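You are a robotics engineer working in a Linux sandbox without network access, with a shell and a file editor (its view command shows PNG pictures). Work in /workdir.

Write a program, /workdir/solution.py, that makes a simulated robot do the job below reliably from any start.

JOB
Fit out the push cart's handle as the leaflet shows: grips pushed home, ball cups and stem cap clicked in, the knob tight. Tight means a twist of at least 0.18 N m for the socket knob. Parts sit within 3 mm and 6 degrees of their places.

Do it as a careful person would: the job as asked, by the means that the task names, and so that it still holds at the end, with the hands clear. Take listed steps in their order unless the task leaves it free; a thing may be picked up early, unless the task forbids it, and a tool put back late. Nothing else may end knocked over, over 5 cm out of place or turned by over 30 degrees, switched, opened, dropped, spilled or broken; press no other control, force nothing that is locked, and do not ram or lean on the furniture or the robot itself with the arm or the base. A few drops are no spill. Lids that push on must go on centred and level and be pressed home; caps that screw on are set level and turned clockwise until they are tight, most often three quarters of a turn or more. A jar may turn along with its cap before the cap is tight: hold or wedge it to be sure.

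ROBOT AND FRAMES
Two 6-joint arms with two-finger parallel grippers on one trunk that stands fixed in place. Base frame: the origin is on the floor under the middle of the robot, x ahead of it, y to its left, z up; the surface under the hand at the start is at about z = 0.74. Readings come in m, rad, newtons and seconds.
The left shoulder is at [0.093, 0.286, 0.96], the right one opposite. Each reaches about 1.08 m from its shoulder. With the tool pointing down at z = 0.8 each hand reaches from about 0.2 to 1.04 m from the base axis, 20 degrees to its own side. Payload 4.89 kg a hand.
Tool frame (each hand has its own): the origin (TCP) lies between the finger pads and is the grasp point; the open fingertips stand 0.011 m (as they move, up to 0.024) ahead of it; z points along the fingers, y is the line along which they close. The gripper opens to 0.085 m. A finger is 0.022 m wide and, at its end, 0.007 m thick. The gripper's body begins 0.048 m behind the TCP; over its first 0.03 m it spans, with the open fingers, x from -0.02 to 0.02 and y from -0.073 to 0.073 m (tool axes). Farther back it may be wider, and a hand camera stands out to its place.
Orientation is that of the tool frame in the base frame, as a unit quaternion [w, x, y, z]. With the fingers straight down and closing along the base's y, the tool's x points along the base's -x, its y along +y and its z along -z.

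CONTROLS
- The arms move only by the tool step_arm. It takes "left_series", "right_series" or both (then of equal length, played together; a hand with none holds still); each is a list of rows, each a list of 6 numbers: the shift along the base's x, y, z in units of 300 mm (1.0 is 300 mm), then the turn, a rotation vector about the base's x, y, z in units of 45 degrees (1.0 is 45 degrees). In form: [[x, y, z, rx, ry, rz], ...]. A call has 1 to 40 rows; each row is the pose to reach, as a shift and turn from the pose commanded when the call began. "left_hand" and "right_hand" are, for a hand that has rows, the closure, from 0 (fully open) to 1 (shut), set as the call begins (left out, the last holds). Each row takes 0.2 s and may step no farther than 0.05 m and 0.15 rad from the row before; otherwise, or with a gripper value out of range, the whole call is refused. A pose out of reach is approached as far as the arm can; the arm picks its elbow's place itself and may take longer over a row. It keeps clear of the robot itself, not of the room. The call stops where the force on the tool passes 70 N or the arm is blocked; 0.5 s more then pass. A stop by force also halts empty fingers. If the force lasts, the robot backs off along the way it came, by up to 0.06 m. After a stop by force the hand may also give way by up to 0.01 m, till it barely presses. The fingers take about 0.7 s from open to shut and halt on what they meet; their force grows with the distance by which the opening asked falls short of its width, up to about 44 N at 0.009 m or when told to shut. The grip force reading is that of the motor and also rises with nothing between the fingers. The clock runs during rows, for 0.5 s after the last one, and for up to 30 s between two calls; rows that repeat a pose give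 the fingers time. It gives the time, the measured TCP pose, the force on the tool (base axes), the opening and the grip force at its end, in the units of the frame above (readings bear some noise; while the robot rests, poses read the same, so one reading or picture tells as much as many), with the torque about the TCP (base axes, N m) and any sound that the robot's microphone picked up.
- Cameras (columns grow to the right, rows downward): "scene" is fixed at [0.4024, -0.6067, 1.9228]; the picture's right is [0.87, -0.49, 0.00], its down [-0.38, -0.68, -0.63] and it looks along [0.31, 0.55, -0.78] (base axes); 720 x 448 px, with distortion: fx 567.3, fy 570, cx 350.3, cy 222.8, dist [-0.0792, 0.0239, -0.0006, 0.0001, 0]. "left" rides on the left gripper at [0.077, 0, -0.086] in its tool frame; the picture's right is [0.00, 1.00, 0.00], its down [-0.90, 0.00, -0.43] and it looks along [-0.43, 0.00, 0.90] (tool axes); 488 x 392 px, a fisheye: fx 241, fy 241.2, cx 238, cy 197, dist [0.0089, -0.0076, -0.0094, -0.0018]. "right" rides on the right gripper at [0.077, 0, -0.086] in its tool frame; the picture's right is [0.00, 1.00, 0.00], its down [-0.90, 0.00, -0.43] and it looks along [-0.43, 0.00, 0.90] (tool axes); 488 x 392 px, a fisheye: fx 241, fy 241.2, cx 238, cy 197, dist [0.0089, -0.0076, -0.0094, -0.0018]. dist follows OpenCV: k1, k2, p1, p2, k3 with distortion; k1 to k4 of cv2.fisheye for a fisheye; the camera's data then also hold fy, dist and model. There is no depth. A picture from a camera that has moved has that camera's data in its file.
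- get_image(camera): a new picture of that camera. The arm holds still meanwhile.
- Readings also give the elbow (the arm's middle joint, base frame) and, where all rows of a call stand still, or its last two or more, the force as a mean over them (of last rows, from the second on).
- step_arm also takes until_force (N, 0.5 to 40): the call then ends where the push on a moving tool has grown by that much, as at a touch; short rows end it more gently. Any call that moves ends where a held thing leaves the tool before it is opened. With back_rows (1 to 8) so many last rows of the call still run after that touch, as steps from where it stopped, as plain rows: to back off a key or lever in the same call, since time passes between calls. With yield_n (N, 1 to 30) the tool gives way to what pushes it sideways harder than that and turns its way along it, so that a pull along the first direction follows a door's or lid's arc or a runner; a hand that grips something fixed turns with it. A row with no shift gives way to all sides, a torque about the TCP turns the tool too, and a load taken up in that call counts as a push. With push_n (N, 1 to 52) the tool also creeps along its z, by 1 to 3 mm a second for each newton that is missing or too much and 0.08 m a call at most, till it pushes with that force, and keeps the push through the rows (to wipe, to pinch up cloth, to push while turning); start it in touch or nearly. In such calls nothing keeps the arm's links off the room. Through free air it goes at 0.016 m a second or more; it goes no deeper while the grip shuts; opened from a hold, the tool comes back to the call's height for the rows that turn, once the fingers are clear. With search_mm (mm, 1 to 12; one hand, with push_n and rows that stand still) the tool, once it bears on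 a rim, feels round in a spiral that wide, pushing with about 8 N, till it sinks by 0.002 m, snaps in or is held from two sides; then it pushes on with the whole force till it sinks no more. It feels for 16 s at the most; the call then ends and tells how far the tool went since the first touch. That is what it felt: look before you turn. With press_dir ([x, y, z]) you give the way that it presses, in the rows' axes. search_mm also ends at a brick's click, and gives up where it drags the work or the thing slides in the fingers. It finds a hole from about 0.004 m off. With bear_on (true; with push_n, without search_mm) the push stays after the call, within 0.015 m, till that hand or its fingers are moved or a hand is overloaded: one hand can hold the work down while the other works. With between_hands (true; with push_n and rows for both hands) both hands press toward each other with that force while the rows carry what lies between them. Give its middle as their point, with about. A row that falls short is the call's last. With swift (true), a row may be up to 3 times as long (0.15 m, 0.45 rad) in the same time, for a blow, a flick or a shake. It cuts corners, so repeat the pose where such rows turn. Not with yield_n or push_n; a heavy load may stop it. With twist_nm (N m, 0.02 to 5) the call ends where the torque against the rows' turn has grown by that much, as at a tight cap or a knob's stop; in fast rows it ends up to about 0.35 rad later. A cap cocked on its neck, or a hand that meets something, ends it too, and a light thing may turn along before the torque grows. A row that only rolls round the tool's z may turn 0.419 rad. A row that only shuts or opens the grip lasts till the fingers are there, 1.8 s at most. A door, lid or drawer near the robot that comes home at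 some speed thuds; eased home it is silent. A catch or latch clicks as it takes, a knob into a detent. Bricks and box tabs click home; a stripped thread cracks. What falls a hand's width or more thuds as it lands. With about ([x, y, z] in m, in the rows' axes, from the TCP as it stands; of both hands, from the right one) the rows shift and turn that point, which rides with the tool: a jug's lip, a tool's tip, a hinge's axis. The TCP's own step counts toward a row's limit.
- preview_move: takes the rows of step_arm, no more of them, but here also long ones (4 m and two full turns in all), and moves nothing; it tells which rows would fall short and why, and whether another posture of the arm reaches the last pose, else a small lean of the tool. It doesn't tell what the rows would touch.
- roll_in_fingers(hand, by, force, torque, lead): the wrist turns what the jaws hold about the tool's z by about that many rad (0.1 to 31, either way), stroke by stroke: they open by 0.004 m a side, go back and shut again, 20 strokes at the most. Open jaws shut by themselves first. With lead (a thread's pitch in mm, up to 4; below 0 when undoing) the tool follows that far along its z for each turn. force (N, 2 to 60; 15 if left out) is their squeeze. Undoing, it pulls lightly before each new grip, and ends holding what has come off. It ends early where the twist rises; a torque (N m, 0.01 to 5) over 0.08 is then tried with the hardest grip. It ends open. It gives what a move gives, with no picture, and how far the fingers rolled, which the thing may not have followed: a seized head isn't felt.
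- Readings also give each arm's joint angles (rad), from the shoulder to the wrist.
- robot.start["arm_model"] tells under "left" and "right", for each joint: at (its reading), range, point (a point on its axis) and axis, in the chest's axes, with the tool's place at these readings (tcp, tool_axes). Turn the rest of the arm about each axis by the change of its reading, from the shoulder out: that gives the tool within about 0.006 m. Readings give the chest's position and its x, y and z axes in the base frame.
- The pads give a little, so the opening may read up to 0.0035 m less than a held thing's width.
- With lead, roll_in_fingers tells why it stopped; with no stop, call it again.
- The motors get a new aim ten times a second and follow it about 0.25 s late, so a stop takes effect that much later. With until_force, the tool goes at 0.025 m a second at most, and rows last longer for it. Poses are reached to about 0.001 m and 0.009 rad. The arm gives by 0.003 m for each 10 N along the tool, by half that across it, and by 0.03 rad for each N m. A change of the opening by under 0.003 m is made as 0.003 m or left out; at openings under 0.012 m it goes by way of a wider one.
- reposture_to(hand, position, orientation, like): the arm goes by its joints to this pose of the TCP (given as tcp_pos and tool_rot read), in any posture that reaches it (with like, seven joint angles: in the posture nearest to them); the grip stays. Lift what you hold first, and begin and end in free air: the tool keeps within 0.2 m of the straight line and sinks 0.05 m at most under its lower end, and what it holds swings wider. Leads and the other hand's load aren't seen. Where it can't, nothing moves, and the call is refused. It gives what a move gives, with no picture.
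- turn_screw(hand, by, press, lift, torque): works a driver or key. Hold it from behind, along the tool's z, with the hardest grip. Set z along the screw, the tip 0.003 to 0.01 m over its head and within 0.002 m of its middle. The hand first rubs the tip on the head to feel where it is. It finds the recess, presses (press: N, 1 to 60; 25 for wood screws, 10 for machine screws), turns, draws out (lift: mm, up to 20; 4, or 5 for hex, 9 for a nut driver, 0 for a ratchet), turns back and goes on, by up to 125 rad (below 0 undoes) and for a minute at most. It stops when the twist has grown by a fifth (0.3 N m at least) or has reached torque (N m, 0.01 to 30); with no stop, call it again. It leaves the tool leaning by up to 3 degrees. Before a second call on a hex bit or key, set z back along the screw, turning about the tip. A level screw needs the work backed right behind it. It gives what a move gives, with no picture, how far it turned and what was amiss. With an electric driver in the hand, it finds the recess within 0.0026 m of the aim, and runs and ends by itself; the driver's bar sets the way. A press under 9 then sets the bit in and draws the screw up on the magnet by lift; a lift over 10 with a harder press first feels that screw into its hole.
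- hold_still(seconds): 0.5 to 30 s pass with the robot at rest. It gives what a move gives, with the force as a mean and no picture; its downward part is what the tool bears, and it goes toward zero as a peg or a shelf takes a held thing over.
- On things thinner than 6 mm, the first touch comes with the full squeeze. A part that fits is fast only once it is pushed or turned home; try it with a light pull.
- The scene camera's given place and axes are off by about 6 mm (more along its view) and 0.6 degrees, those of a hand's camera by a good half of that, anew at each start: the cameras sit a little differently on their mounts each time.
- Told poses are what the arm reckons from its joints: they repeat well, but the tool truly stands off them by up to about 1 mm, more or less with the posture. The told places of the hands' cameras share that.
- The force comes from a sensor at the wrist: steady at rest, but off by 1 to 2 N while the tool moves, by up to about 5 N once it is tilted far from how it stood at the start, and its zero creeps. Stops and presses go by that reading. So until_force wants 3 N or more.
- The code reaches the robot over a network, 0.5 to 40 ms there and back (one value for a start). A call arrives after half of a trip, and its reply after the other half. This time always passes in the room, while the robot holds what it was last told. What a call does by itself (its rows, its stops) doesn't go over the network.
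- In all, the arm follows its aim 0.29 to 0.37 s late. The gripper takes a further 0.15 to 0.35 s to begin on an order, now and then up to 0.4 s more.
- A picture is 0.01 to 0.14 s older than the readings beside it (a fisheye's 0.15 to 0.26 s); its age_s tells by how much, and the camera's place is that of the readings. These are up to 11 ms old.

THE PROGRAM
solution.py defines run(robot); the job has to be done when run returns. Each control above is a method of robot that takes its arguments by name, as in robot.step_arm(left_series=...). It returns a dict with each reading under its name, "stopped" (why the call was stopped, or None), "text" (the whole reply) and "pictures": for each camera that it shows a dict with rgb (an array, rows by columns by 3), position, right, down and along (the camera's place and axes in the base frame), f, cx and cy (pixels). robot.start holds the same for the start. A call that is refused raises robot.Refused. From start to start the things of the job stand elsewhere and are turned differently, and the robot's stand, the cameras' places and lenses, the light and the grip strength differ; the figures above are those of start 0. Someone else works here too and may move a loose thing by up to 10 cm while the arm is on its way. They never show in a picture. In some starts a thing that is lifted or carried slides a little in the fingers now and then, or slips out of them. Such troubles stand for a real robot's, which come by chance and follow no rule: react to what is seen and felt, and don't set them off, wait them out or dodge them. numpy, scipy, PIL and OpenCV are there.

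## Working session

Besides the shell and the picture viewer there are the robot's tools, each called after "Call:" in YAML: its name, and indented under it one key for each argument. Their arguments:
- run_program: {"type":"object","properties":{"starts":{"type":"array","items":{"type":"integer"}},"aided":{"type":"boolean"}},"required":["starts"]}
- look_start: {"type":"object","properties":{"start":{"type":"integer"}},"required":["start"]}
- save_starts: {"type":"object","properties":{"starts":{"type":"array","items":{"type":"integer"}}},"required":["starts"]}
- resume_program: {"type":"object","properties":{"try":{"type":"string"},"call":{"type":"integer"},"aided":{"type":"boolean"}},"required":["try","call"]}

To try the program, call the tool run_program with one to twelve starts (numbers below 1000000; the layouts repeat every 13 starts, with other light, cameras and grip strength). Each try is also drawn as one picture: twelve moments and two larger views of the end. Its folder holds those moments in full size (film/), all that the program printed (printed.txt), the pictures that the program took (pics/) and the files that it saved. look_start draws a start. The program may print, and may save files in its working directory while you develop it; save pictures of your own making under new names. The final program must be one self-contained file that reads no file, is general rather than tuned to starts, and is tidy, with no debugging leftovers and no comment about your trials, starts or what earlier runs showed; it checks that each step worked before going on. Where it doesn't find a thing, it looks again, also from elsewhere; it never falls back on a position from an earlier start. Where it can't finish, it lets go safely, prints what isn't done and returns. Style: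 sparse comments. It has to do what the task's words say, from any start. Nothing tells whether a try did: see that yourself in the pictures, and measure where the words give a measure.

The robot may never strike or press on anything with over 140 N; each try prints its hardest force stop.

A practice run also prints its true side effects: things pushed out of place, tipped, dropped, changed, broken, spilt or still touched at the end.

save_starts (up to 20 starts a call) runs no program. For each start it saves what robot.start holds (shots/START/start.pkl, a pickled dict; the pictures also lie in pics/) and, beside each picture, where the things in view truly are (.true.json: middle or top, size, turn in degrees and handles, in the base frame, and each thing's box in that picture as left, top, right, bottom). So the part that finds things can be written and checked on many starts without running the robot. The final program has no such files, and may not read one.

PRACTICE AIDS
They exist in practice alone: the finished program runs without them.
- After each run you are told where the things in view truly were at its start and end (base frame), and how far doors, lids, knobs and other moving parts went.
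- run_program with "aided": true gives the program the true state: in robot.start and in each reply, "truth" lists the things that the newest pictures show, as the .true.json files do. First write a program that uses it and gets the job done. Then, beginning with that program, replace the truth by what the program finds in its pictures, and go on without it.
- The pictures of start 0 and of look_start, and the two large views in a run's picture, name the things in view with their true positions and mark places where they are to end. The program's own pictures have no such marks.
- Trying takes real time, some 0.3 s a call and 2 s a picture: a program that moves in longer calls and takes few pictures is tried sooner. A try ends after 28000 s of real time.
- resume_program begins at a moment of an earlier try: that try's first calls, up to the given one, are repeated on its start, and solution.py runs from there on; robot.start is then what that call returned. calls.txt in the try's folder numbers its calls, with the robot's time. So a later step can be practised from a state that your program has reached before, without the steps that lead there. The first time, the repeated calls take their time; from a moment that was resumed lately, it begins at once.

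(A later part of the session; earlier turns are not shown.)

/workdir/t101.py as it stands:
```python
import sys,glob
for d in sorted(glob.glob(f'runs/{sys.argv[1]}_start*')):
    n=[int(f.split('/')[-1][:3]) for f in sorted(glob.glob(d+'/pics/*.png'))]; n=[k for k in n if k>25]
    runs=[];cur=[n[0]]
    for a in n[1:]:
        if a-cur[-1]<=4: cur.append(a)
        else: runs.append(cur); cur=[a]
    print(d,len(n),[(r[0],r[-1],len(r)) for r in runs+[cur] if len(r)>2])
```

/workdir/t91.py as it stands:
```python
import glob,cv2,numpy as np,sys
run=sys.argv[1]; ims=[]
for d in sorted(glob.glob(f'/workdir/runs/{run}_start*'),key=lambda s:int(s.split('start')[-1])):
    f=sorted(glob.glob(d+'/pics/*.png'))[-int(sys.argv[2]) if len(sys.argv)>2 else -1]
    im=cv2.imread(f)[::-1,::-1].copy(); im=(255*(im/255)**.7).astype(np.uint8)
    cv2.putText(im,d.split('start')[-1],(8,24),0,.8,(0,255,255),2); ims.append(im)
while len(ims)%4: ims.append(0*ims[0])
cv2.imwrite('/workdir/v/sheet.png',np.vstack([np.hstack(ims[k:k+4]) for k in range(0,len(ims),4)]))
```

Call:
run_program:
  starts: [30013,30014,30015,30016,30017,30018,30019,30020,30021,30022,30023,30024]

```text
start 30013: the program ran to its end; ended at 954 s after 475 calls; force stops 0; side effects: none; picture: runs/046_start30013/film.png
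truly, at the start (base frame, m): foam grip middle [0.688, 0.171, 0.756], turned -97.0 degrees; foam grip middle [0.68, 0.021, 0.756], turned -64.0 degrees; golf ball middle [1.004, 0.427, 0.77], turned -127.0 degrees; golf ball middle [0.969, 0.38, 0.77], turned -127.0 degrees; golf ball middle [0.934, 0.334, 0.77], turned -127.0 degrees; golf tee middle [0.921, -0.202, 0.772], turned -87.0 degrees; golf tee middle [0.922, -0.238, 0.772], turned -87.0 degrees; golf tee middle [0.924, -0.274, 0.772], turned -87.0 degrees; score pencil middle [0.925, -0.309, 0.789], turned -87.0 degrees; club brush middle [0.917, -0.159, 0.793], turned -87.0 degrees; console lid middle [0.777, 0.407, 0.752], turned -100.0 degrees; drink holder middle [0.685, 0.402, 0.768], turned -90.0 degrees; umbrella socket middle [0.772, -0.133, 0.758], turned -73.0 degrees; umbrella tube middle [0.758, -0.295, 0.795], turned -112.0 degrees; stem cap middle [0.686, 0.304, 0.747], turned -60.0 degrees; ball cup middle [0.844, 0.507, 0.751], turned -83.0 degrees
truly, at the end (base frame, m): foam grip middle [0.753, -0.016, 0.791], turned -90.0 degrees; foam grip middle [0.753, 0.196, 0.791], turned -90.0 degrees; golf ball middle [0.809, 0.09, 0.817], turned -158.0 degrees; golf ball middle [0.809, 0.03, 0.817], turned 169.0 degrees; golf ball middle [0.809, 0.15, 0.817], turned -174.0 degrees; golf tee middle [0.869, 0.078, 0.795], turned -102.0 degrees; golf tee middle [0.869, 0.049, 0.795], turned 15.0 degrees; golf tee middle [0.869, 0.021, 0.795], turned 34.0 degrees; score pencil middle [0.869, -0.006, 0.812], turned -72.0 degrees; club brush middle [0.805, -0.007, 0.816], turned -12.0 degrees; console lid middle [0.867, 0.145, 0.795], turned 90.0 degrees; drink holder middle [0.855, 0.251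, 0.77], turned -90.0 degrees; umbrella socket middle [0.855, -0.07, 0.808], turned -90.0 degrees; umbrella tube middle [0.855, -0.094, 0.857], turned -97.0 degrees; stem cap middle [0.755, 0.09, 0.817], turned -120.0 degrees; ball cup middle [0.809, 0.03, 0.791], turned -156.0 degrees
The handle is fitted out.

start 30014: the program ran to its end; ended at 1074 s after 543 calls; force stops 0; side effects: none; picture: runs/046_start30014/film.png
truly, at the start (base frame, m): foam grip middle [0.694, 0.141, 0.756], turned -95.0 degrees; foam grip middle [0.674, -0.051, 0.756], turned -84.0 degrees; golf ball middle [1.001, 0.413, 0.77], turned -86.0 degrees; golf ball middle [1.006, 0.355, 0.77], turned -86.0 degrees; golf ball middle [1.01, 0.297, 0.77], turned -86.0 degrees; golf tee middle [0.945, -0.194, 0.772], turned -85.0 degrees; golf tee middle [0.948, -0.23, 0.772], turned -85.0 degrees; golf tee middle [0.952, -0.266, 0.772], turned -85.0 degrees; score pencil middle [0.954, -0.301, 0.789], turned -84.0 degrees; club brush middle [0.94, -0.152, 0.793], turned -84.0 degrees; console lid middle [0.729, 0.459, 0.752], turned -121.0 degrees; drink holder middle [0.738, 0.32, 0.768], turned -88.0 degrees; umbrella socket middle [0.846, -0.273, 0.758], turned -63.0 degrees; umbrella tube middle [0.758, -0.144, 0.795], turned -57.0 degrees; stem cap middle [0.655, 0.323, 0.747], turned -86.0 degrees; ball cup middle [0.928, 0.469, 0.751], turned -129.0 degrees
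truly, at the end (base frame, m): foam grip middle [0.753, -0.016, 0.791], turned -90.0 degrees; foam grip middle [0.753, 0.196, 0.791], turned 90.0 degrees; golf ball middle [0.809, 0.09, 0.817], turned -58.0 degrees; golf ball middle [0.809, 0.03, 0.817], turned -86.0 degrees; golf ball middle [0.809, 0.15, 0.817], turned -130.0 degrees; golf tee middle [0.87, 0.078, 0.795], turned -99.0 degrees; golf tee middle [0.87, 0.05, 0.795], turned -70.0 degrees; golf tee middle [0.87, 0.022, 0.795], turned 7.0 degrees; score pencil middle [0.869, -0.006, 0.812], turned -69.0 degrees; club brush middle [0.805, -0.006, 0.816], turned -28.0 degrees; console lid middle [0.867, 0.145, 0.795], turned 90.0 degrees; drink holder middle [0.855, 0.251, 0.77], turned -90.0 degrees; umbrella socket middle [0.855, -0.071, 0.808], turned -91.0 degrees; umbrella tube middle [0.855, -0.094, 0.857], turned -62.0 degrees; stem cap middle [0.755, 0.09, 0.817], turned -100.0 degrees; ball cup middle [0.809, 0.03, 0.791], turned -154.0 degrees
The handle is fitted out.

start 30015: the program ran to its end; ended at 952 s after 481 calls; force stops 0; side effects: none; picture: runs/046_start30015/film.png
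truly, at the start (base frame, m): foam grip middle [0.676, 0.186, 0.756], turned -99.0 degrees; foam grip middle [0.667, -0.012, 0.756], turned -81.0 degrees; golf ball middle [0.948, 0.471, 0.77], turned -85.0 degrees; golf ball middle [0.953, 0.413, 0.77], turned -85.0 degrees; golf ball middle [0.958, 0.355, 0.77], turned -85.0 degrees; golf tee middle [0.943, -0.164, 0.772], turned -100.0 degrees; golf tee middle [0.937, -0.2, 0.772], turned -100.0 degrees; golf tee middle [0.931, -0.235, 0.772], turned -100.0 degrees; score pencil middle [0.924, -0.27, 0.789], turned -100.0 degrees; club brush middle [0.949, -0.122, 0.793], turned -100.0 degrees; console lid middle [0.737, 0.337, 0.752], turned -87.0 degrees; drink holder middle [0.673, 0.458, 0.768], turned -71.0 degrees; umbrella socket middle [0.8, -0.227, 0.758], turned -109.0 degrees; umbrella tube middle [0.721, -0.156, 0.795], turned -91.0 degrees; stem cap middle [0.676, 0.311, 0.747], turned -91.0 degrees; ball cup middle [0.85, 0.524, 0.751], turned -110.0 degrees
truly, at the end (base frame, m): foam grip middle [0.753, -0.016, 0.791], turned -90.0 degrees; foam grip middle [0.753, 0.196, 0.791], turned 90.0 degrees; golf ball middle [0.809, 0.09, 0.817], turned -160.0 degrees; golf ball middle [0.809, 0.03, 0.817], turned 170.0 degrees; golf ball middle [0.809, 0.15, 0.817], turned -130.0 degrees; golf tee middle [0.87, 0.078, 0.795], turned -99.0 degrees; golf tee middle [0.869, 0.049, 0.795], turned -70.0 degrees; golf tee middle [0.87, 0.023, 0.795], turned 20.0 degrees; score pencil middle [0.869, -0.006, 0.812], turned -87.0 degrees; club brush middle [0.805, -0.006, 0.816], turned -25.0 degrees; console lid middle [0.867, 0.145, 0.795], turned 90.0 degrees; drink holder middle [0.855, 0.251, 0.77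], turned -90.0 degrees; umbrella socket middle [0.855, -0.07, 0.808], turned -89.0 degrees; umbrella tube middle [0.854, -0.094, 0.857], turned -90.0 degrees; stem cap middle [0.755, 0.09, 0.817], turned -106.0 degrees; ball cup middle [0.809, 0.03, 0.791], turned -139.0 degrees
The handle is fitted out.

start 30016: the program ran to its end; ended at 929 s after 455 calls; force stops 0; side effects: none; picture: runs/046_start30016/film.png
truly, at the start (base frame, m): foam grip middle [0.679, 0.166, 0.756], turned -111.0 degrees; foam grip middle [0.705, 0.0, 0.756], turned -80.0 degrees; golf ball middle [0.95, 0.485, 0.77], turned -94.0 degrees; golf ball middle [0.946, 0.427, 0.77], turned -94.0 degrees; golf ball middle [0.942, 0.369, 0.77], turned -94.0 degrees; golf tee middle [0.915, -0.084, 0.772], turned -81.0 degrees; golf tee middle [0.921, -0.119, 0.772], turned -81.0 degrees; golf tee middle [0.926, -0.155, 0.772], turned -81.0 degrees; score pencil middle [0.93, -0.19, 0.789], turned -81.0 degrees; club brush middle [0.907, -0.042, 0.793], turned -81.0 degrees; console lid middle [0.717, 0.46, 0.752], turned -90.0 degrees; drink holder middle [0.749, 0.322, 0.768], turned -86.0 degrees; umbrella socket middle [0.834, -0.244, 0.758], turned -99.0 degrees; umbrella tube middle [0.734, -0.269, 0.795], turned -121.0 degrees; stem cap middle [0.673, 0.325, 0.747], turned -77.0 degrees; ball cup middle [0.8, 0.543, 0.751], turned -57.0 degrees
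truly, at the end (base frame, m): foam grip middle [0.753, 0.196, 0.791], turned 90.0 degrees; foam grip middle [0.753, -0.016, 0.791], turned -90.0 degrees; golf ball middle [0.809, 0.09, 0.817], turned -139.0 degrees; golf ball middle [0.809, 0.03, 0.817], turned 176.0 degrees; golf ball middle [0.809, 0.15, 0.817], turned -139.0 degrees; golf tee middle [0.87, 0.077, 0.795], turned -111.0 degrees; golf tee middle [0.87, 0.051, 0.795], turned 24.0 degrees; golf tee middle [0.87, 0.023, 0.795], turned 24.0 degrees; score pencil middle [0.869, -0.006, 0.812], turned -65.0 degrees; club brush middle [0.805, -0.006, 0.816], turned -125.0 degrees; console lid middle [0.866, 0.145, 0.795], turned 90.0 degrees; drink holder middle [0.855, 0.251, 0.77], turned -90.0 degrees; umbrella socket middle [0.855, -0.07, 0.808], turned -90.0 degrees; umbrella tube middle [0.855, -0.094, 0.857], turned -106.0 degrees; stem cap middle [0.755, 0.09, 0.817], turned -91.0 degrees; ball cup middle [0.809, 0.03, 0.791], turned -90.0 degrees
The handle is fitted out.

start 30017: the program ran to its end; ended at 838 s after 439 calls; force stops 0; side effects: none; picture: runs/046_start30017/film.png
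truly, at the start (base frame, m): foam grip middle [0.72, 0.267, 0.756], turned -89.0 degrees; foam grip middle [0.665, 0.103, 0.756], turned -57.0 degrees; golf ball middle [0.942, 0.435, 0.77], turned -86.0 degrees; golf ball middle [0.946, 0.377, 0.77], turned -86.0 degrees; golf ball middle [0.95, 0.319, 0.77], turned -86.0 degrees; golf tee middle [0.938, -0.14, 0.772], turned -65.0 degrees; golf tee middle [0.954, -0.172, 0.772], turned -65.0 degrees; golf tee middle [0.969, -0.205, 0.772], turned -65.0 degrees; score pencil middle [0.982, -0.237, 0.789], turned -65.0 degrees; club brush middle [0.919, -0.102, 0.793], turned -65.0 degrees; console lid middle [0.772, 0.462, 0.752], turned -93.0 degrees; drink holder middle [0.67, 0.393, 0.768], turned -78.0 degrees; umbrella socket middle [0.838, -0.156, 0.758], turned -116.0 degrees; umbrella tube middle [0.746, -0.277, 0.795], turned -98.0 degrees; stem cap middle [0.658, 0.238, 0.747], turned -56.0 degrees; ball cup middle [0.908, 0.513, 0.751], turned -106.0 degrees
truly, at the end (base frame, m): foam grip middle [0.753, 0.196, 0.791], turned -90.0 degrees; foam grip middle [0.753, -0.016, 0.791], turned 90.0 degrees; golf ball middle [0.809, 0.09, 0.817], turned -132.0 degrees; golf ball middle [0.809, 0.03, 0.817], turned -87.0 degrees; golf ball middle [0.809, 0.15, 0.817], turned -131.0 degrees; golf tee middle [0.868, 0.078, 0.795], turned -110.0 degrees; golf tee middle [0.869, 0.049, 0.795], turned 25.0 degrees; golf tee middle [0.87, 0.022, 0.795], turned -3.0 degrees; score pencil middle [0.869, -0.007, 0.812], turned -51.0 degrees; club brush middle [0.805, -0.006, 0.816], turned 10.0 degrees; console lid middle [0.866, 0.145, 0.795], turned 90.0 degrees; drink holder middle [0.855, 0.251, 0.77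], turned -90.0 degrees; umbrella socket middle [0.855, -0.07, 0.808], turned -90.0 degrees; umbrella tube middle [0.855, -0.094, 0.857], turned -90.0 degrees; stem cap middle [0.755, 0.09, 0.817], turned -60.0 degrees; ball cup middle [0.809, 0.03, 0.791], turned -136.0 degrees
The handle is fitted out.

start 30018: the program ran to its end; ended at 926 s after 476 calls; force stops 0; side effects: none; picture: runs/046_start30018/film.png
truly, at the start (base frame, m): foam grip middle [0.685, 0.16, 0.756], turned -99.0 degrees; foam grip middle [0.664, -0.038, 0.756], turned -60.0 degrees; golf ball middle [0.92, 0.521, 0.77], turned -89.0 degrees; golf ball middle [0.921, 0.463, 0.77], turned -89.0 degrees; golf ball middle [0.922, 0.405, 0.77], turned -89.0 degrees; golf tee middle [0.984, -0.223, 0.772], turned -114.0 degrees; golf tee middle [0.954, -0.289, 0.772], turned -114.0 degrees; score pencil middle [0.939, -0.321, 0.789], turned -114.0 degrees; club brush middle [1.0, -0.184, 0.793], turned -114.0 degrees; console lid middle [0.772, 0.395, 0.752], turned -89.0 degrees; drink holder middle [0.657, 0.427, 0.768], turned -89.0 degrees; umbrella socket middle [0.86, -0.166, 0.758], turned -111.0 degrees; umbrella tube middle [0.774, -0.138, 0.795], turned -87.0 degrees; stem cap middle [0.657, 0.261, 0.747], turned -83.0 degrees; ball cup middle [0.77, 0.492, 0.751], turned -54.0 degrees; ball cup middle [0.842, 0.43, 0.751], turned -85.0 degrees
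truly, at the end (base frame, m): foam grip middle [0.753, 0.196, 0.791], turned 90.0 degrees; foam grip middle [0.753, -0.016, 0.791], turned -90.0 degrees; golf ball middle [0.809, 0.09, 0.817], turned -133.0 degrees; golf ball middle [0.809, 0.03, 0.817], turned -179.0 degrees; golf ball middle [0.809, 0.15, 0.817], turned -149.0 degrees; golf tee middle [0.87, 0.078, 0.795], turned -98.0 degrees; golf tee middle [0.869, 0.051, 0.795], turned -69.0 degrees; golf tee middle [0.869, 0.023, 0.795], turned 21.0 degrees; score pencil middle [0.869, -0.006, 0.812], turned -99.0 degrees; club brush middle [0.805, -0.006, 0.816], turned -61.0 degrees; console lid middle [0.865, 0.145, 0.795], turned 90.0 degrees; drink holder middle [0.855, 0.251, 0.77], turned -90.0 degrees; umbrella socket middle [0.855, -0.07, 0.808], turned -90.0 degrees; umbrella tube middle [0.854, -0.094, 0.857], turned -87.0 degrees; stem cap middle [0.755, 0.09, 0.817], turned -96.0 degrees; ball cup middle [0.809, 0.03, 0.791], turned -84.0 degrees
The handle is fitted out.

start 30019: the program ran to its end; ended at 948 s after 467 calls; force stops 0; side effects: none; picture: runs/046_start30019/film.png
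truly, at the start (base frame, m): foam grip middle [0.659, 0.149, 0.756], turned -90.0 degrees; foam grip middle [0.701, -0.045, 0.756], turned -68.0 degrees; golf ball middle [1.005, 0.506, 0.77], turned -124.0 degrees; golf ball middle [0.972, 0.459, 0.77], turned -124.0 degrees; golf ball middle [0.939, 0.411, 0.77], turned -124.0 degrees; golf tee middle [0.913, -0.153, 0.772], turned -87.0 degrees; golf tee middle [0.915, -0.189, 0.772], turned -87.0 degrees; golf tee middle [0.916, -0.225, 0.772], turned -87.0 degrees; score pencil middle [0.917, -0.261, 0.789], turned -87.0 degrees; club brush middle [0.909, -0.111, 0.793], turned -87.0 degrees; console lid middle [0.709, 0.476, 0.752], turned -74.0 degrees; drink holder middle [0.756, 0.323, 0.768], turned -65.0 degrees; umbrella socket middle [0.824, -0.211, 0.758], turned -75.0 degrees; umbrella tube middle [0.734, -0.228, 0.795], turned -70.0 degrees; stem cap middle [0.718, 0.22, 0.747], turned -65.0 degrees; ball cup middle [0.803, 0.51, 0.751], turned -120.0 degrees
truly, at the end (base frame, m): foam grip middle [0.753, 0.196, 0.791], turned 90.0 degrees; foam grip middle [0.753, -0.016, 0.791], turned 90.0 degrees; golf ball middle [0.809, 0.09, 0.817], turned -154.0 degrees; golf ball middle [0.809, 0.03, 0.817], turned 174.0 degrees; golf ball middle [0.809, 0.15, 0.817], turned 175.0 degrees; golf tee middle [0.87, 0.078, 0.795], turned -101.0 degrees; golf tee middle [0.869, 0.051, 0.795], turned 17.0 degrees; golf tee middle [0.87, 0.022, 0.795], turned 34.0 degrees; score pencil middle [0.869, -0.007, 0.812], turned -54.0 degrees; club brush middle [0.805, -0.007, 0.816], turned -29.0 degrees; console lid middle [0.866, 0.145, 0.795], turned 90.0 degrees; drink holder middle [0.855, 0.251, 0.77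], turned -90.0 degrees; umbrella socket middle [0.855, -0.07, 0.808], turned -90.0 degrees; umbrella tube middle [0.855, -0.093, 0.857], turned -55.0 degrees; stem cap middle [0.755, 0.09, 0.817], turned -82.0 degrees; ball cup middle [0.809, 0.03, 0.791], turned -150.0 degrees
The handle is fitted out.

start 30020: the program ran to its end; ended at 1023 s after 494 calls; force stops 0; side effects: none; picture: runs/046_start30020/film.png
truly, at the start (base frame, m): foam grip middle [0.669, 0.115, 0.756], turned -87.0 degrees; foam grip middle [0.646, -0.015, 0.756], turned -102.0 degrees; golf ball middle [0.99, 0.457, 0.77], turned -63.0 degrees; golf ball middle [1.016, 0.405, 0.77], turned -63.0 degrees; golf ball middle [1.043, 0.354, 0.77], turned -63.0 degrees; golf tee middle [0.919, -0.135, 0.772], turned -96.0 degrees; golf tee middle [0.916, -0.17, 0.772], turned -96.0 degrees; golf tee middle [0.912, -0.206, 0.772], turned -96.0 degrees; score pencil middle [0.907, -0.241, 0.789], turned -96.0 degrees; club brush middle [0.922, -0.092, 0.793], turned -96.0 degrees; console lid middle [0.778, 0.43, 0.752], turned -89.0 degrees; drink holder middle [0.671, 0.421, 0.768], turned -105.0 degrees; umbrella socket middle [0.75, -0.198, 0.758], turned -109.0 degrees; umbrella tube middle [0.637, -0.245, 0.795], turned -93.0 degrees; stem cap middle [0.667, 0.202, 0.747], turned -99.0 degrees; ball cup middle [0.854, 0.522, 0.751], turned -105.0 degrees
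truly, at the end (base frame, m): foam grip middle [0.753, 0.196, 0.791], turned 90.0 degrees; foam grip middle [0.753, -0.016, 0.791], turned -90.0 degrees; golf ball middle [0.809, 0.09, 0.817], turned -47.0 degrees; golf ball middle [0.809, 0.03, 0.817], turned -78.0 degrees; golf ball middle [0.809, 0.15, 0.817], turned -105.0 degrees; golf tee middle [0.87, 0.078, 0.795], turned -111.0 degrees; golf tee middle [0.868, 0.049, 0.795], turned -67.0 degrees; golf tee middle [0.87, 0.023, 0.795], turned 24.0 degrees; score pencil middle [0.869, -0.006, 0.812], turned -82.0 degrees; club brush middle [0.805, -0.007, 0.816], turned -29.0 degrees; console lid middle [0.866, 0.144, 0.795], turned 90.0 degrees; drink holder middle [0.855, 0.251, 0.77], turned -90.0 degrees; umbrella socket middle [0.855, -0.071, 0.808], turned -90.0 degrees; umbrella tube middle [0.855, -0.095, 0.857], turned -78.0 degrees; stem cap middle [0.755, 0.09, 0.817], turned -90.0 degrees; ball cup middle [0.809, 0.03, 0.791], turned -150.0 degrees
The handle is fitted out.

start 30021: the program ran to its end; ended at 1016 s after 494 calls; force stops 0; side effects: none; picture: runs/046_start30021/film.png
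truly, at the start (base frame, m): foam grip middle [0.69, 0.152, 0.756], turned -102.0 degrees; foam grip middle [0.678, 0.016, 0.756], turned -70.0 degrees; golf ball middle [0.964, 0.406, 0.77], turned -93.0 degrees; golf ball middle [0.961, 0.348, 0.77], turned -93.0 degrees; golf ball middle [0.957, 0.29, 0.77], turned -93.0 degrees; golf tee middle [0.93, -0.172, 0.772], turned -104.0 degrees; golf tee middle [0.921, -0.207, 0.772], turned -104.0 degrees; golf tee middle [0.913, -0.242, 0.772], turned -104.0 degrees; score pencil middle [0.903, -0.276, 0.789], turned -104.0 degrees; club brush middle [0.938, -0.13, 0.793], turned -104.0 degrees; console lid middle [0.775, 0.419, 0.752], turned -92.0 degrees; drink holder middle [0.68, 0.426, 0.768], turned -92.0 degrees; umbrella socket middle [0.805, -0.16, 0.758], turned -80.0 degrees; umbrella tube middle [0.75, -0.261, 0.795], turned -61.0 degrees; stem cap middle [0.735, 0.309, 0.747], turned -73.0 degrees; ball cup middle [0.759, 0.532, 0.751], turned -92.0 degrees
truly, at the end (base frame, m): foam grip middle [0.753, -0.016, 0.791], turned -90.0 degrees; foam grip middle [0.753, 0.196, 0.791], turned -90.0 degrees; golf ball middle [0.809, 0.09, 0.817], turned -155.0 degrees; golf ball middle [0.809, 0.03, 0.817], turned 176.0 degrees; golf ball middle [0.809, 0.15, 0.817], turned -139.0 degrees; golf tee middle [0.87, 0.077, 0.795], turned -81.0 degrees; golf tee middle [0.869, 0.049, 0.795], turned -78.0 degrees; golf tee middle [0.868, 0.022, 0.795], turned -85.0 degrees; score pencil middle [0.869, -0.007, 0.812], turned -100.0 degrees; club brush middle [0.805, -0.007, 0.816], turned -44.0 degrees; console lid middle [0.866, 0.145, 0.795], turned 90.0 degrees; drink holder middle [0.855, 0.251,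 0.771], turned -90.0 degrees; umbrella socket middle [0.855, -0.071, 0.808], turned -90.0 degrees; umbrella tube middle [0.854, -0.094, 0.857], turned -46.0 degrees; stem cap middle [0.755, 0.09, 0.817], turned -88.0 degrees; ball cup middle [0.809, 0.03, 0.791], turned -121.0 degrees
The handle is fitted out.

start 30022: the program ran to its end; ended at 860 s after 445 calls; force stops 0; side effects: none; picture: runs/046_start30022/film.png
truly, at the start (base frame, m): foam grip middle [0.79, 0.268, 0.756], turned -81.0 degrees; foam grip middle [0.663, 0.036, 0.756], turned -119.0 degrees; golf ball middle [0.915, 0.417, 0.77], turned -90.0 degrees; golf ball middle [0.915, 0.359, 0.77], turned -90.0 degrees; golf ball middle [0.915, 0.301, 0.77], turned -90.0 degrees; golf tee middle [0.988, -0.104, 0.772], turned -118.0 degrees; golf tee middle [0.971, -0.136, 0.772], turned -118.0 degrees; golf tee middle [0.954, -0.167, 0.772], turned -118.0 degrees; score pencil middle [0.936, -0.198, 0.789], turned -118.0 degrees; club brush middle [1.007, -0.066, 0.793], turned -118.0 degrees; console lid middle [0.773, 0.442, 0.752], turned -99.0 degrees; drink holder middle [0.677, 0.441, 0.768], turned -104.0 degrees; umbrella socket middle [0.848, -0.191, 0.758], turned -73.0 degrees; umbrella tube middle [0.7, -0.279, 0.795], turned -84.0 degrees; stem cap middle [0.705, 0.303, 0.747], turned -123.0 degrees; ball cup middle [0.87, 0.492, 0.751], turned -61.0 degrees
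truly, at the end (base frame, m): foam grip middle [0.753, 0.196, 0.791], turned -90.0 degrees; foam grip middle [0.753, -0.016, 0.791], turned -90.0 degrees; golf ball middle [0.809, 0.09, 0.817], turned -135.0 degrees; golf ball middle [0.809, 0.03, 0.817], turned 180.0 degrees; golf ball middle [0.809, 0.15, 0.817], turned -136.0 degrees; golf tee middle [0.869, 0.077, 0.795], turned -119.0 degrees; golf tee middle [0.869, 0.049, 0.795], turned -75.0 degrees; golf tee middle [0.869, 0.022, 0.795], turned -87.0 degrees; score pencil middle [0.869, -0.006, 0.812], turned -94.0 degrees; club brush middle [0.805, -0.006, 0.816], turned -60.0 degrees; console lid middle [0.866, 0.145, 0.795], turned 90.0 degrees; drink holder middle [0.855, 0.251, 0.77], turned -90.0 degrees; umbrella socket middle [0.855, -0.071, 0.808], turned -90.0 degrees; umbrella tube middle [0.855, -0.094, 0.857], turned -69.0 degrees; stem cap middle [0.755, 0.09, 0.817], turned -139.0 degrees; ball cup middle [0.809, 0.03, 0.791], turned -91.0 degrees
The handle is fitted out.

start 30023: the program ran to its end; ended at 842 s after 434 calls; force stops 0; side effects: none; picture: runs/046_start30023/film.png
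truly, at the start (base frame, m): foam grip middle [0.68, 0.146, 0.756], turned -105.0 degrees; foam grip middle [0.686, -0.011, 0.756], turned -103.0 degrees; golf ball middle [0.934, 0.48, 0.77], turned -70.0 degrees; golf ball middle [0.953, 0.425, 0.77], turned -70.0 degrees; golf ball middle [0.973, 0.37, 0.77], turned -70.0 degrees; golf tee middle [0.938, -0.192, 0.772], turned -97.0 degrees; golf tee middle [0.934, -0.228, 0.772], turned -97.0 degrees; golf tee middle [0.929, -0.264, 0.772], turned -97.0 degrees; score pencil middle [0.924, -0.299, 0.789], turned -97.0 degrees; club brush middle [0.942, -0.15, 0.793], turned -97.0 degrees; console lid middle [0.774, 0.444, 0.752], turned -101.0 degrees; drink holder middle [0.671, 0.444, 0.768], turned -89.0 degrees; umbrella socket middle [0.861, -0.228, 0.758], turned -90.0 degrees; umbrella tube middle [0.746, -0.197, 0.795], turned -127.0 degrees; stem cap middle [0.707, 0.24, 0.747], turned -91.0 degrees; ball cup middle [0.854, 0.509, 0.751], turned -106.0 degrees
truly, at the end (base frame, m): foam grip middle [0.753, 0.196, 0.791], turned 90.0 degrees; foam grip middle [0.753, -0.016, 0.791], turned -90.0 degrees; golf ball middle [0.809, 0.09, 0.817], turned -55.0 degrees; golf ball middle [0.809, 0.03, 0.817], turned -85.0 degrees; golf ball middle [0.809, 0.15, 0.817], turned -114.0 degrees; golf tee middle [0.869, 0.077, 0.795], turned -113.0 degrees; golf tee middle [0.869, 0.05, 0.795], turned -67.0 degrees; golf tee middle [0.869, 0.023, 0.795], turned 23.0 degrees; score pencil middle [0.869, -0.007, 0.812], turned -83.0 degrees; club brush middle [0.805, -0.006, 0.816], turned -38.0 degrees; console lid middle [0.866, 0.144, 0.795], turned 90.0 degrees; drink holder middle [0.856, 0.251, 0.77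], turned -90.0 degrees; umbrella socket middle [0.855, -0.071, 0.808], turned -90.0 degrees; umbrella tube middle [0.855, -0.094, 0.857], turned -112.0 degrees; stem cap middle [0.755, 0.09, 0.817], turned -106.0 degrees; ball cup middle [0.809, 0.03, 0.791], turned -136.0 degrees
The handle is fitted out.

start 30024: the program ran to its end; ended at 919 s after 485 calls; force stops 0; side effects: none; picture: runs/046_start30024/film.png
truly, at the start (base frame, m): foam grip middle [0.64, 0.141, 0.756], turned -83.0 degrees; foam grip middle [0.695, -0.06, 0.756], turned -81.0 degrees; golf ball middle [0.932, 0.476, 0.77], turned -98.0 degrees; golf ball middle [0.923, 0.419, 0.77], turned -98.0 degrees; golf ball middle [0.914, 0.362, 0.77], turned -98.0 degrees; golf tee middle [0.932, -0.126, 0.772], turned -92.0 degrees; golf tee middle [0.931, -0.162, 0.772], turned -92.0 degrees; golf tee middle [0.929, -0.198, 0.772], turned -92.0 degrees; score pencil middle [0.927, -0.233, 0.789], turned -92.0 degrees; club brush middle [0.932, -0.084, 0.793], turned -92.0 degrees; console lid middle [0.76, 0.489, 0.752], turned -84.0 degrees; drink holder middle [0.765, 0.34, 0.768], turned -84.0 degrees; umbrella socket middle [0.852, -0.15, 0.758], turned -93.0 degrees; umbrella tube middle [0.756, -0.159, 0.795], turned -87.0 degrees; stem cap middle [0.657, 0.267, 0.747], turned -75.0 degrees; ball cup middle [0.835, 0.502, 0.751], turned -98.0 degrees
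truly, at the end (base frame, m): foam grip middle [0.753, 0.196, 0.791], turned 90.0 degrees; foam grip middle [0.753, -0.016, 0.791], turned -90.0 degrees; golf ball middle [0.809, 0.09, 0.817], turned -158.0 degrees; golf ball middle [0.809, 0.03, 0.817], turned 172.0 degrees; golf ball middle [0.809, 0.15, 0.817], turned -143.0 degrees; golf tee middle [0.87, 0.078, 0.795], turned -112.0 degrees; golf tee middle [0.87, 0.051, 0.795], turned -18.0 degrees; golf tee middle [0.87, 0.023, 0.795], turned 28.0 degrees; score pencil middle [0.869, -0.007, 0.812], turned -77.0 degrees; club brush middle [0.805, -0.006, 0.816], turned -32.0 degrees; console lid middle [0.866, 0.144, 0.795], turned 90.0 degrees; drink holder middle [0.855, 0.251, 0.77], turned -90.0 degrees; umbrella socket middle [0.855, -0.071, 0.808], turned -91.0 degrees; umbrella tube middle [0.854, -0.095, 0.857], turned -89.0 degrees; stem cap middle [0.755, 0.09, 0.817], turned -90.0 degrees; ball cup middle [0.809, 0.03, 0.791], turned -127.0 degrees
The handle is fitted out.
```

```bash
cd /workdir && cmp solution.py old/final_044.py && echo same && python3 t91.py 046 2 && python3 t101.py 046
```

```text
same
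runs/046_start30013 66 [(194, 204, 5)]
runs/046_start30014 82 [(150, 168, 7), (233, 244, 5), (563, 578, 7)]
runs/046_start30015 68 [(27, 55, 9)]
runs/046_start30016 61 []
runs/046_start30017 58 []
runs/046_start30018 66 [(27, 52, 9)]
runs/046_start30019 63 [(181, 190, 5)]
runs/046_start30020 75 [(180, 191, 5), (271, 283, 5), (296, 307, 5), (361, 382, 9)]
runs/046_start30021 76 [(27, 34, 3), (163, 178, 7), (207, 216, 5), (264, 274, 5)]
runs/046_start30022 60 [(247, 258, 5)]
runs/046_start30023 57 []
runs/046_start30024 62 []
```

View /workdir/v/sheet.png

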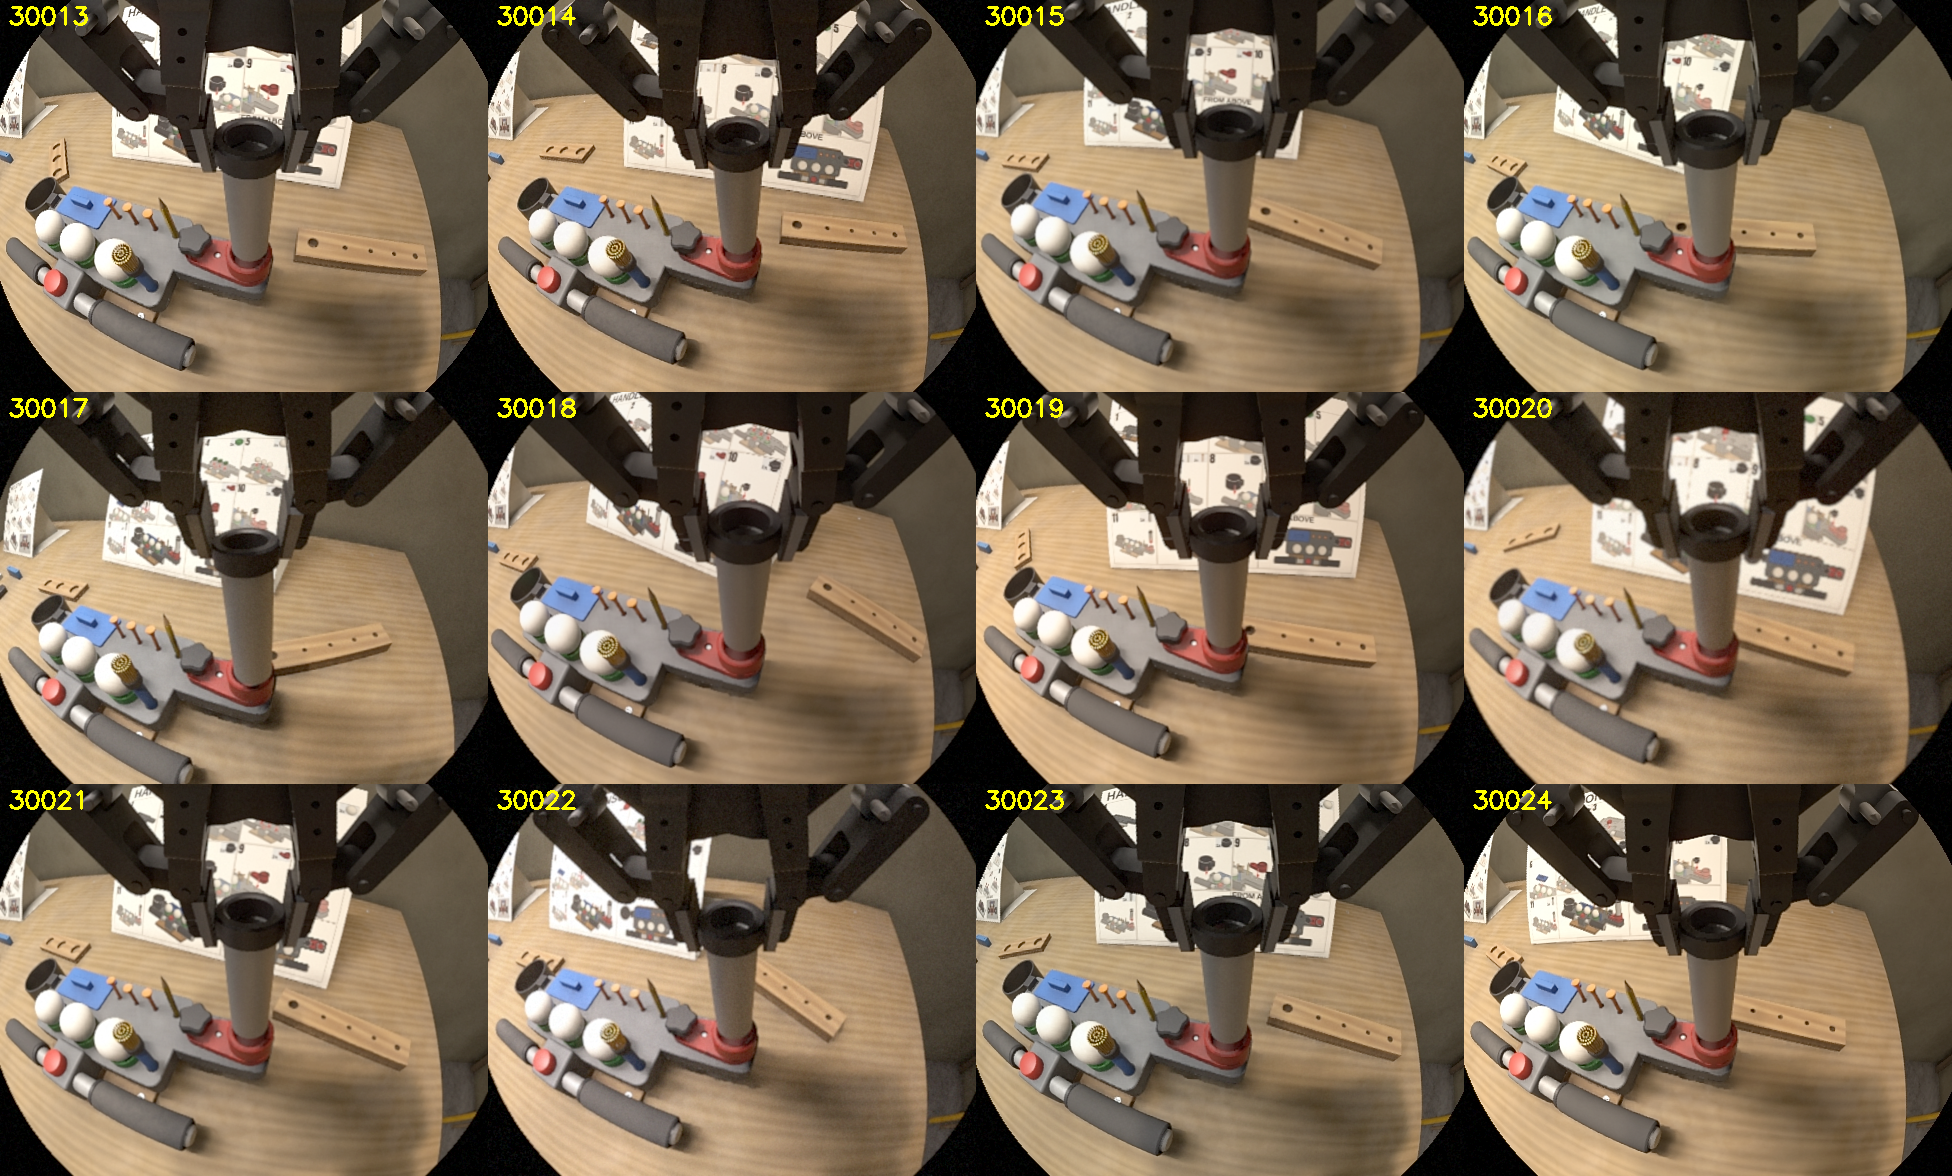

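```bash
cd /workdir && cat t93.py; for s in 30014 30020 30021; do echo == $s; cat runs/046_start$s/printed.txt | tail -20; done; ls runs/046_start30014
```

```text
import sys,glob,json,cv2,numpy as np
run,a,b=sys.argv[1],int(sys.argv[2]),int(sys.argv[3]); step=int(sys.argv[4]) if len(sys.argv)>4 else 1
T={int(l.split()[0]):l.split()[1] for l in open(f'runs/{run}/calls.txt')}
fs=[f for f in sorted(glob.glob(f'runs/{run}/pics/*.png')) if a<=int(f.split('/')[-1][:3])<=b and 'scene' not in f][::step]
ims=[]
for f in fs:
    n=int(f.split('/')[-1][:3]); im=cv2.imread(f)[::-1,::-1]; im=(255*(im/255)**.7).astype(np.uint8); im=cv2.resize(im,(305,245),interpolation=cv2.INTER_AREA)
    p=json.load(open(f[:-3]+'json'))['position']
    cv2.putText(im,f"{n} {f.split('_')[-1][0]} {T.get(n)}s {p[0]:.2f} {p[1]:.2f} {p[2]:.2f}",(2,14),0,.45,(0,255,255),1); ims.append(im)
ims+=[ims[0]*0]*(-len(ims)%6)
cv2.imwrite('v/a.png',np.vstack([np.hstack(ims[i:i+6]) for i in range(0,len(ims),6)])); print(len(fs))
== 30014
The handle is fitted out.
== 30020
The handle is fitted out.
== 30021
The handle is fitted out.
calls.txt
film
film.png
pics
printed.txt
solution.py
```

```bash
cd /workdir && python3 t93.py 046_start30014 135 185 && cp v/a.png v/a1.png && python3 t93.py 046_start30014 545 600 && cp v/a.png v/a2.png && python3 t93.py 046_start30021 150 195 && cp v/a.png v/a3.png && python3 t93.py 046_start30020 345 400 && cp v/a.png v/a4.png && python3 -c "
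import cv2,numpy as np
ims=[cv2.imread(f'v/a{i}.png') for i in (1,2)]
cv2.imwrite('v/b1.png',np.vstack(ims))
ims=[cv2.imread(f'v/a{i}.png') for i in (3,4)]
cv2.imwrite('v/b2.png',np.vstack(ims))
"
```

```text
12
10
12
13
```

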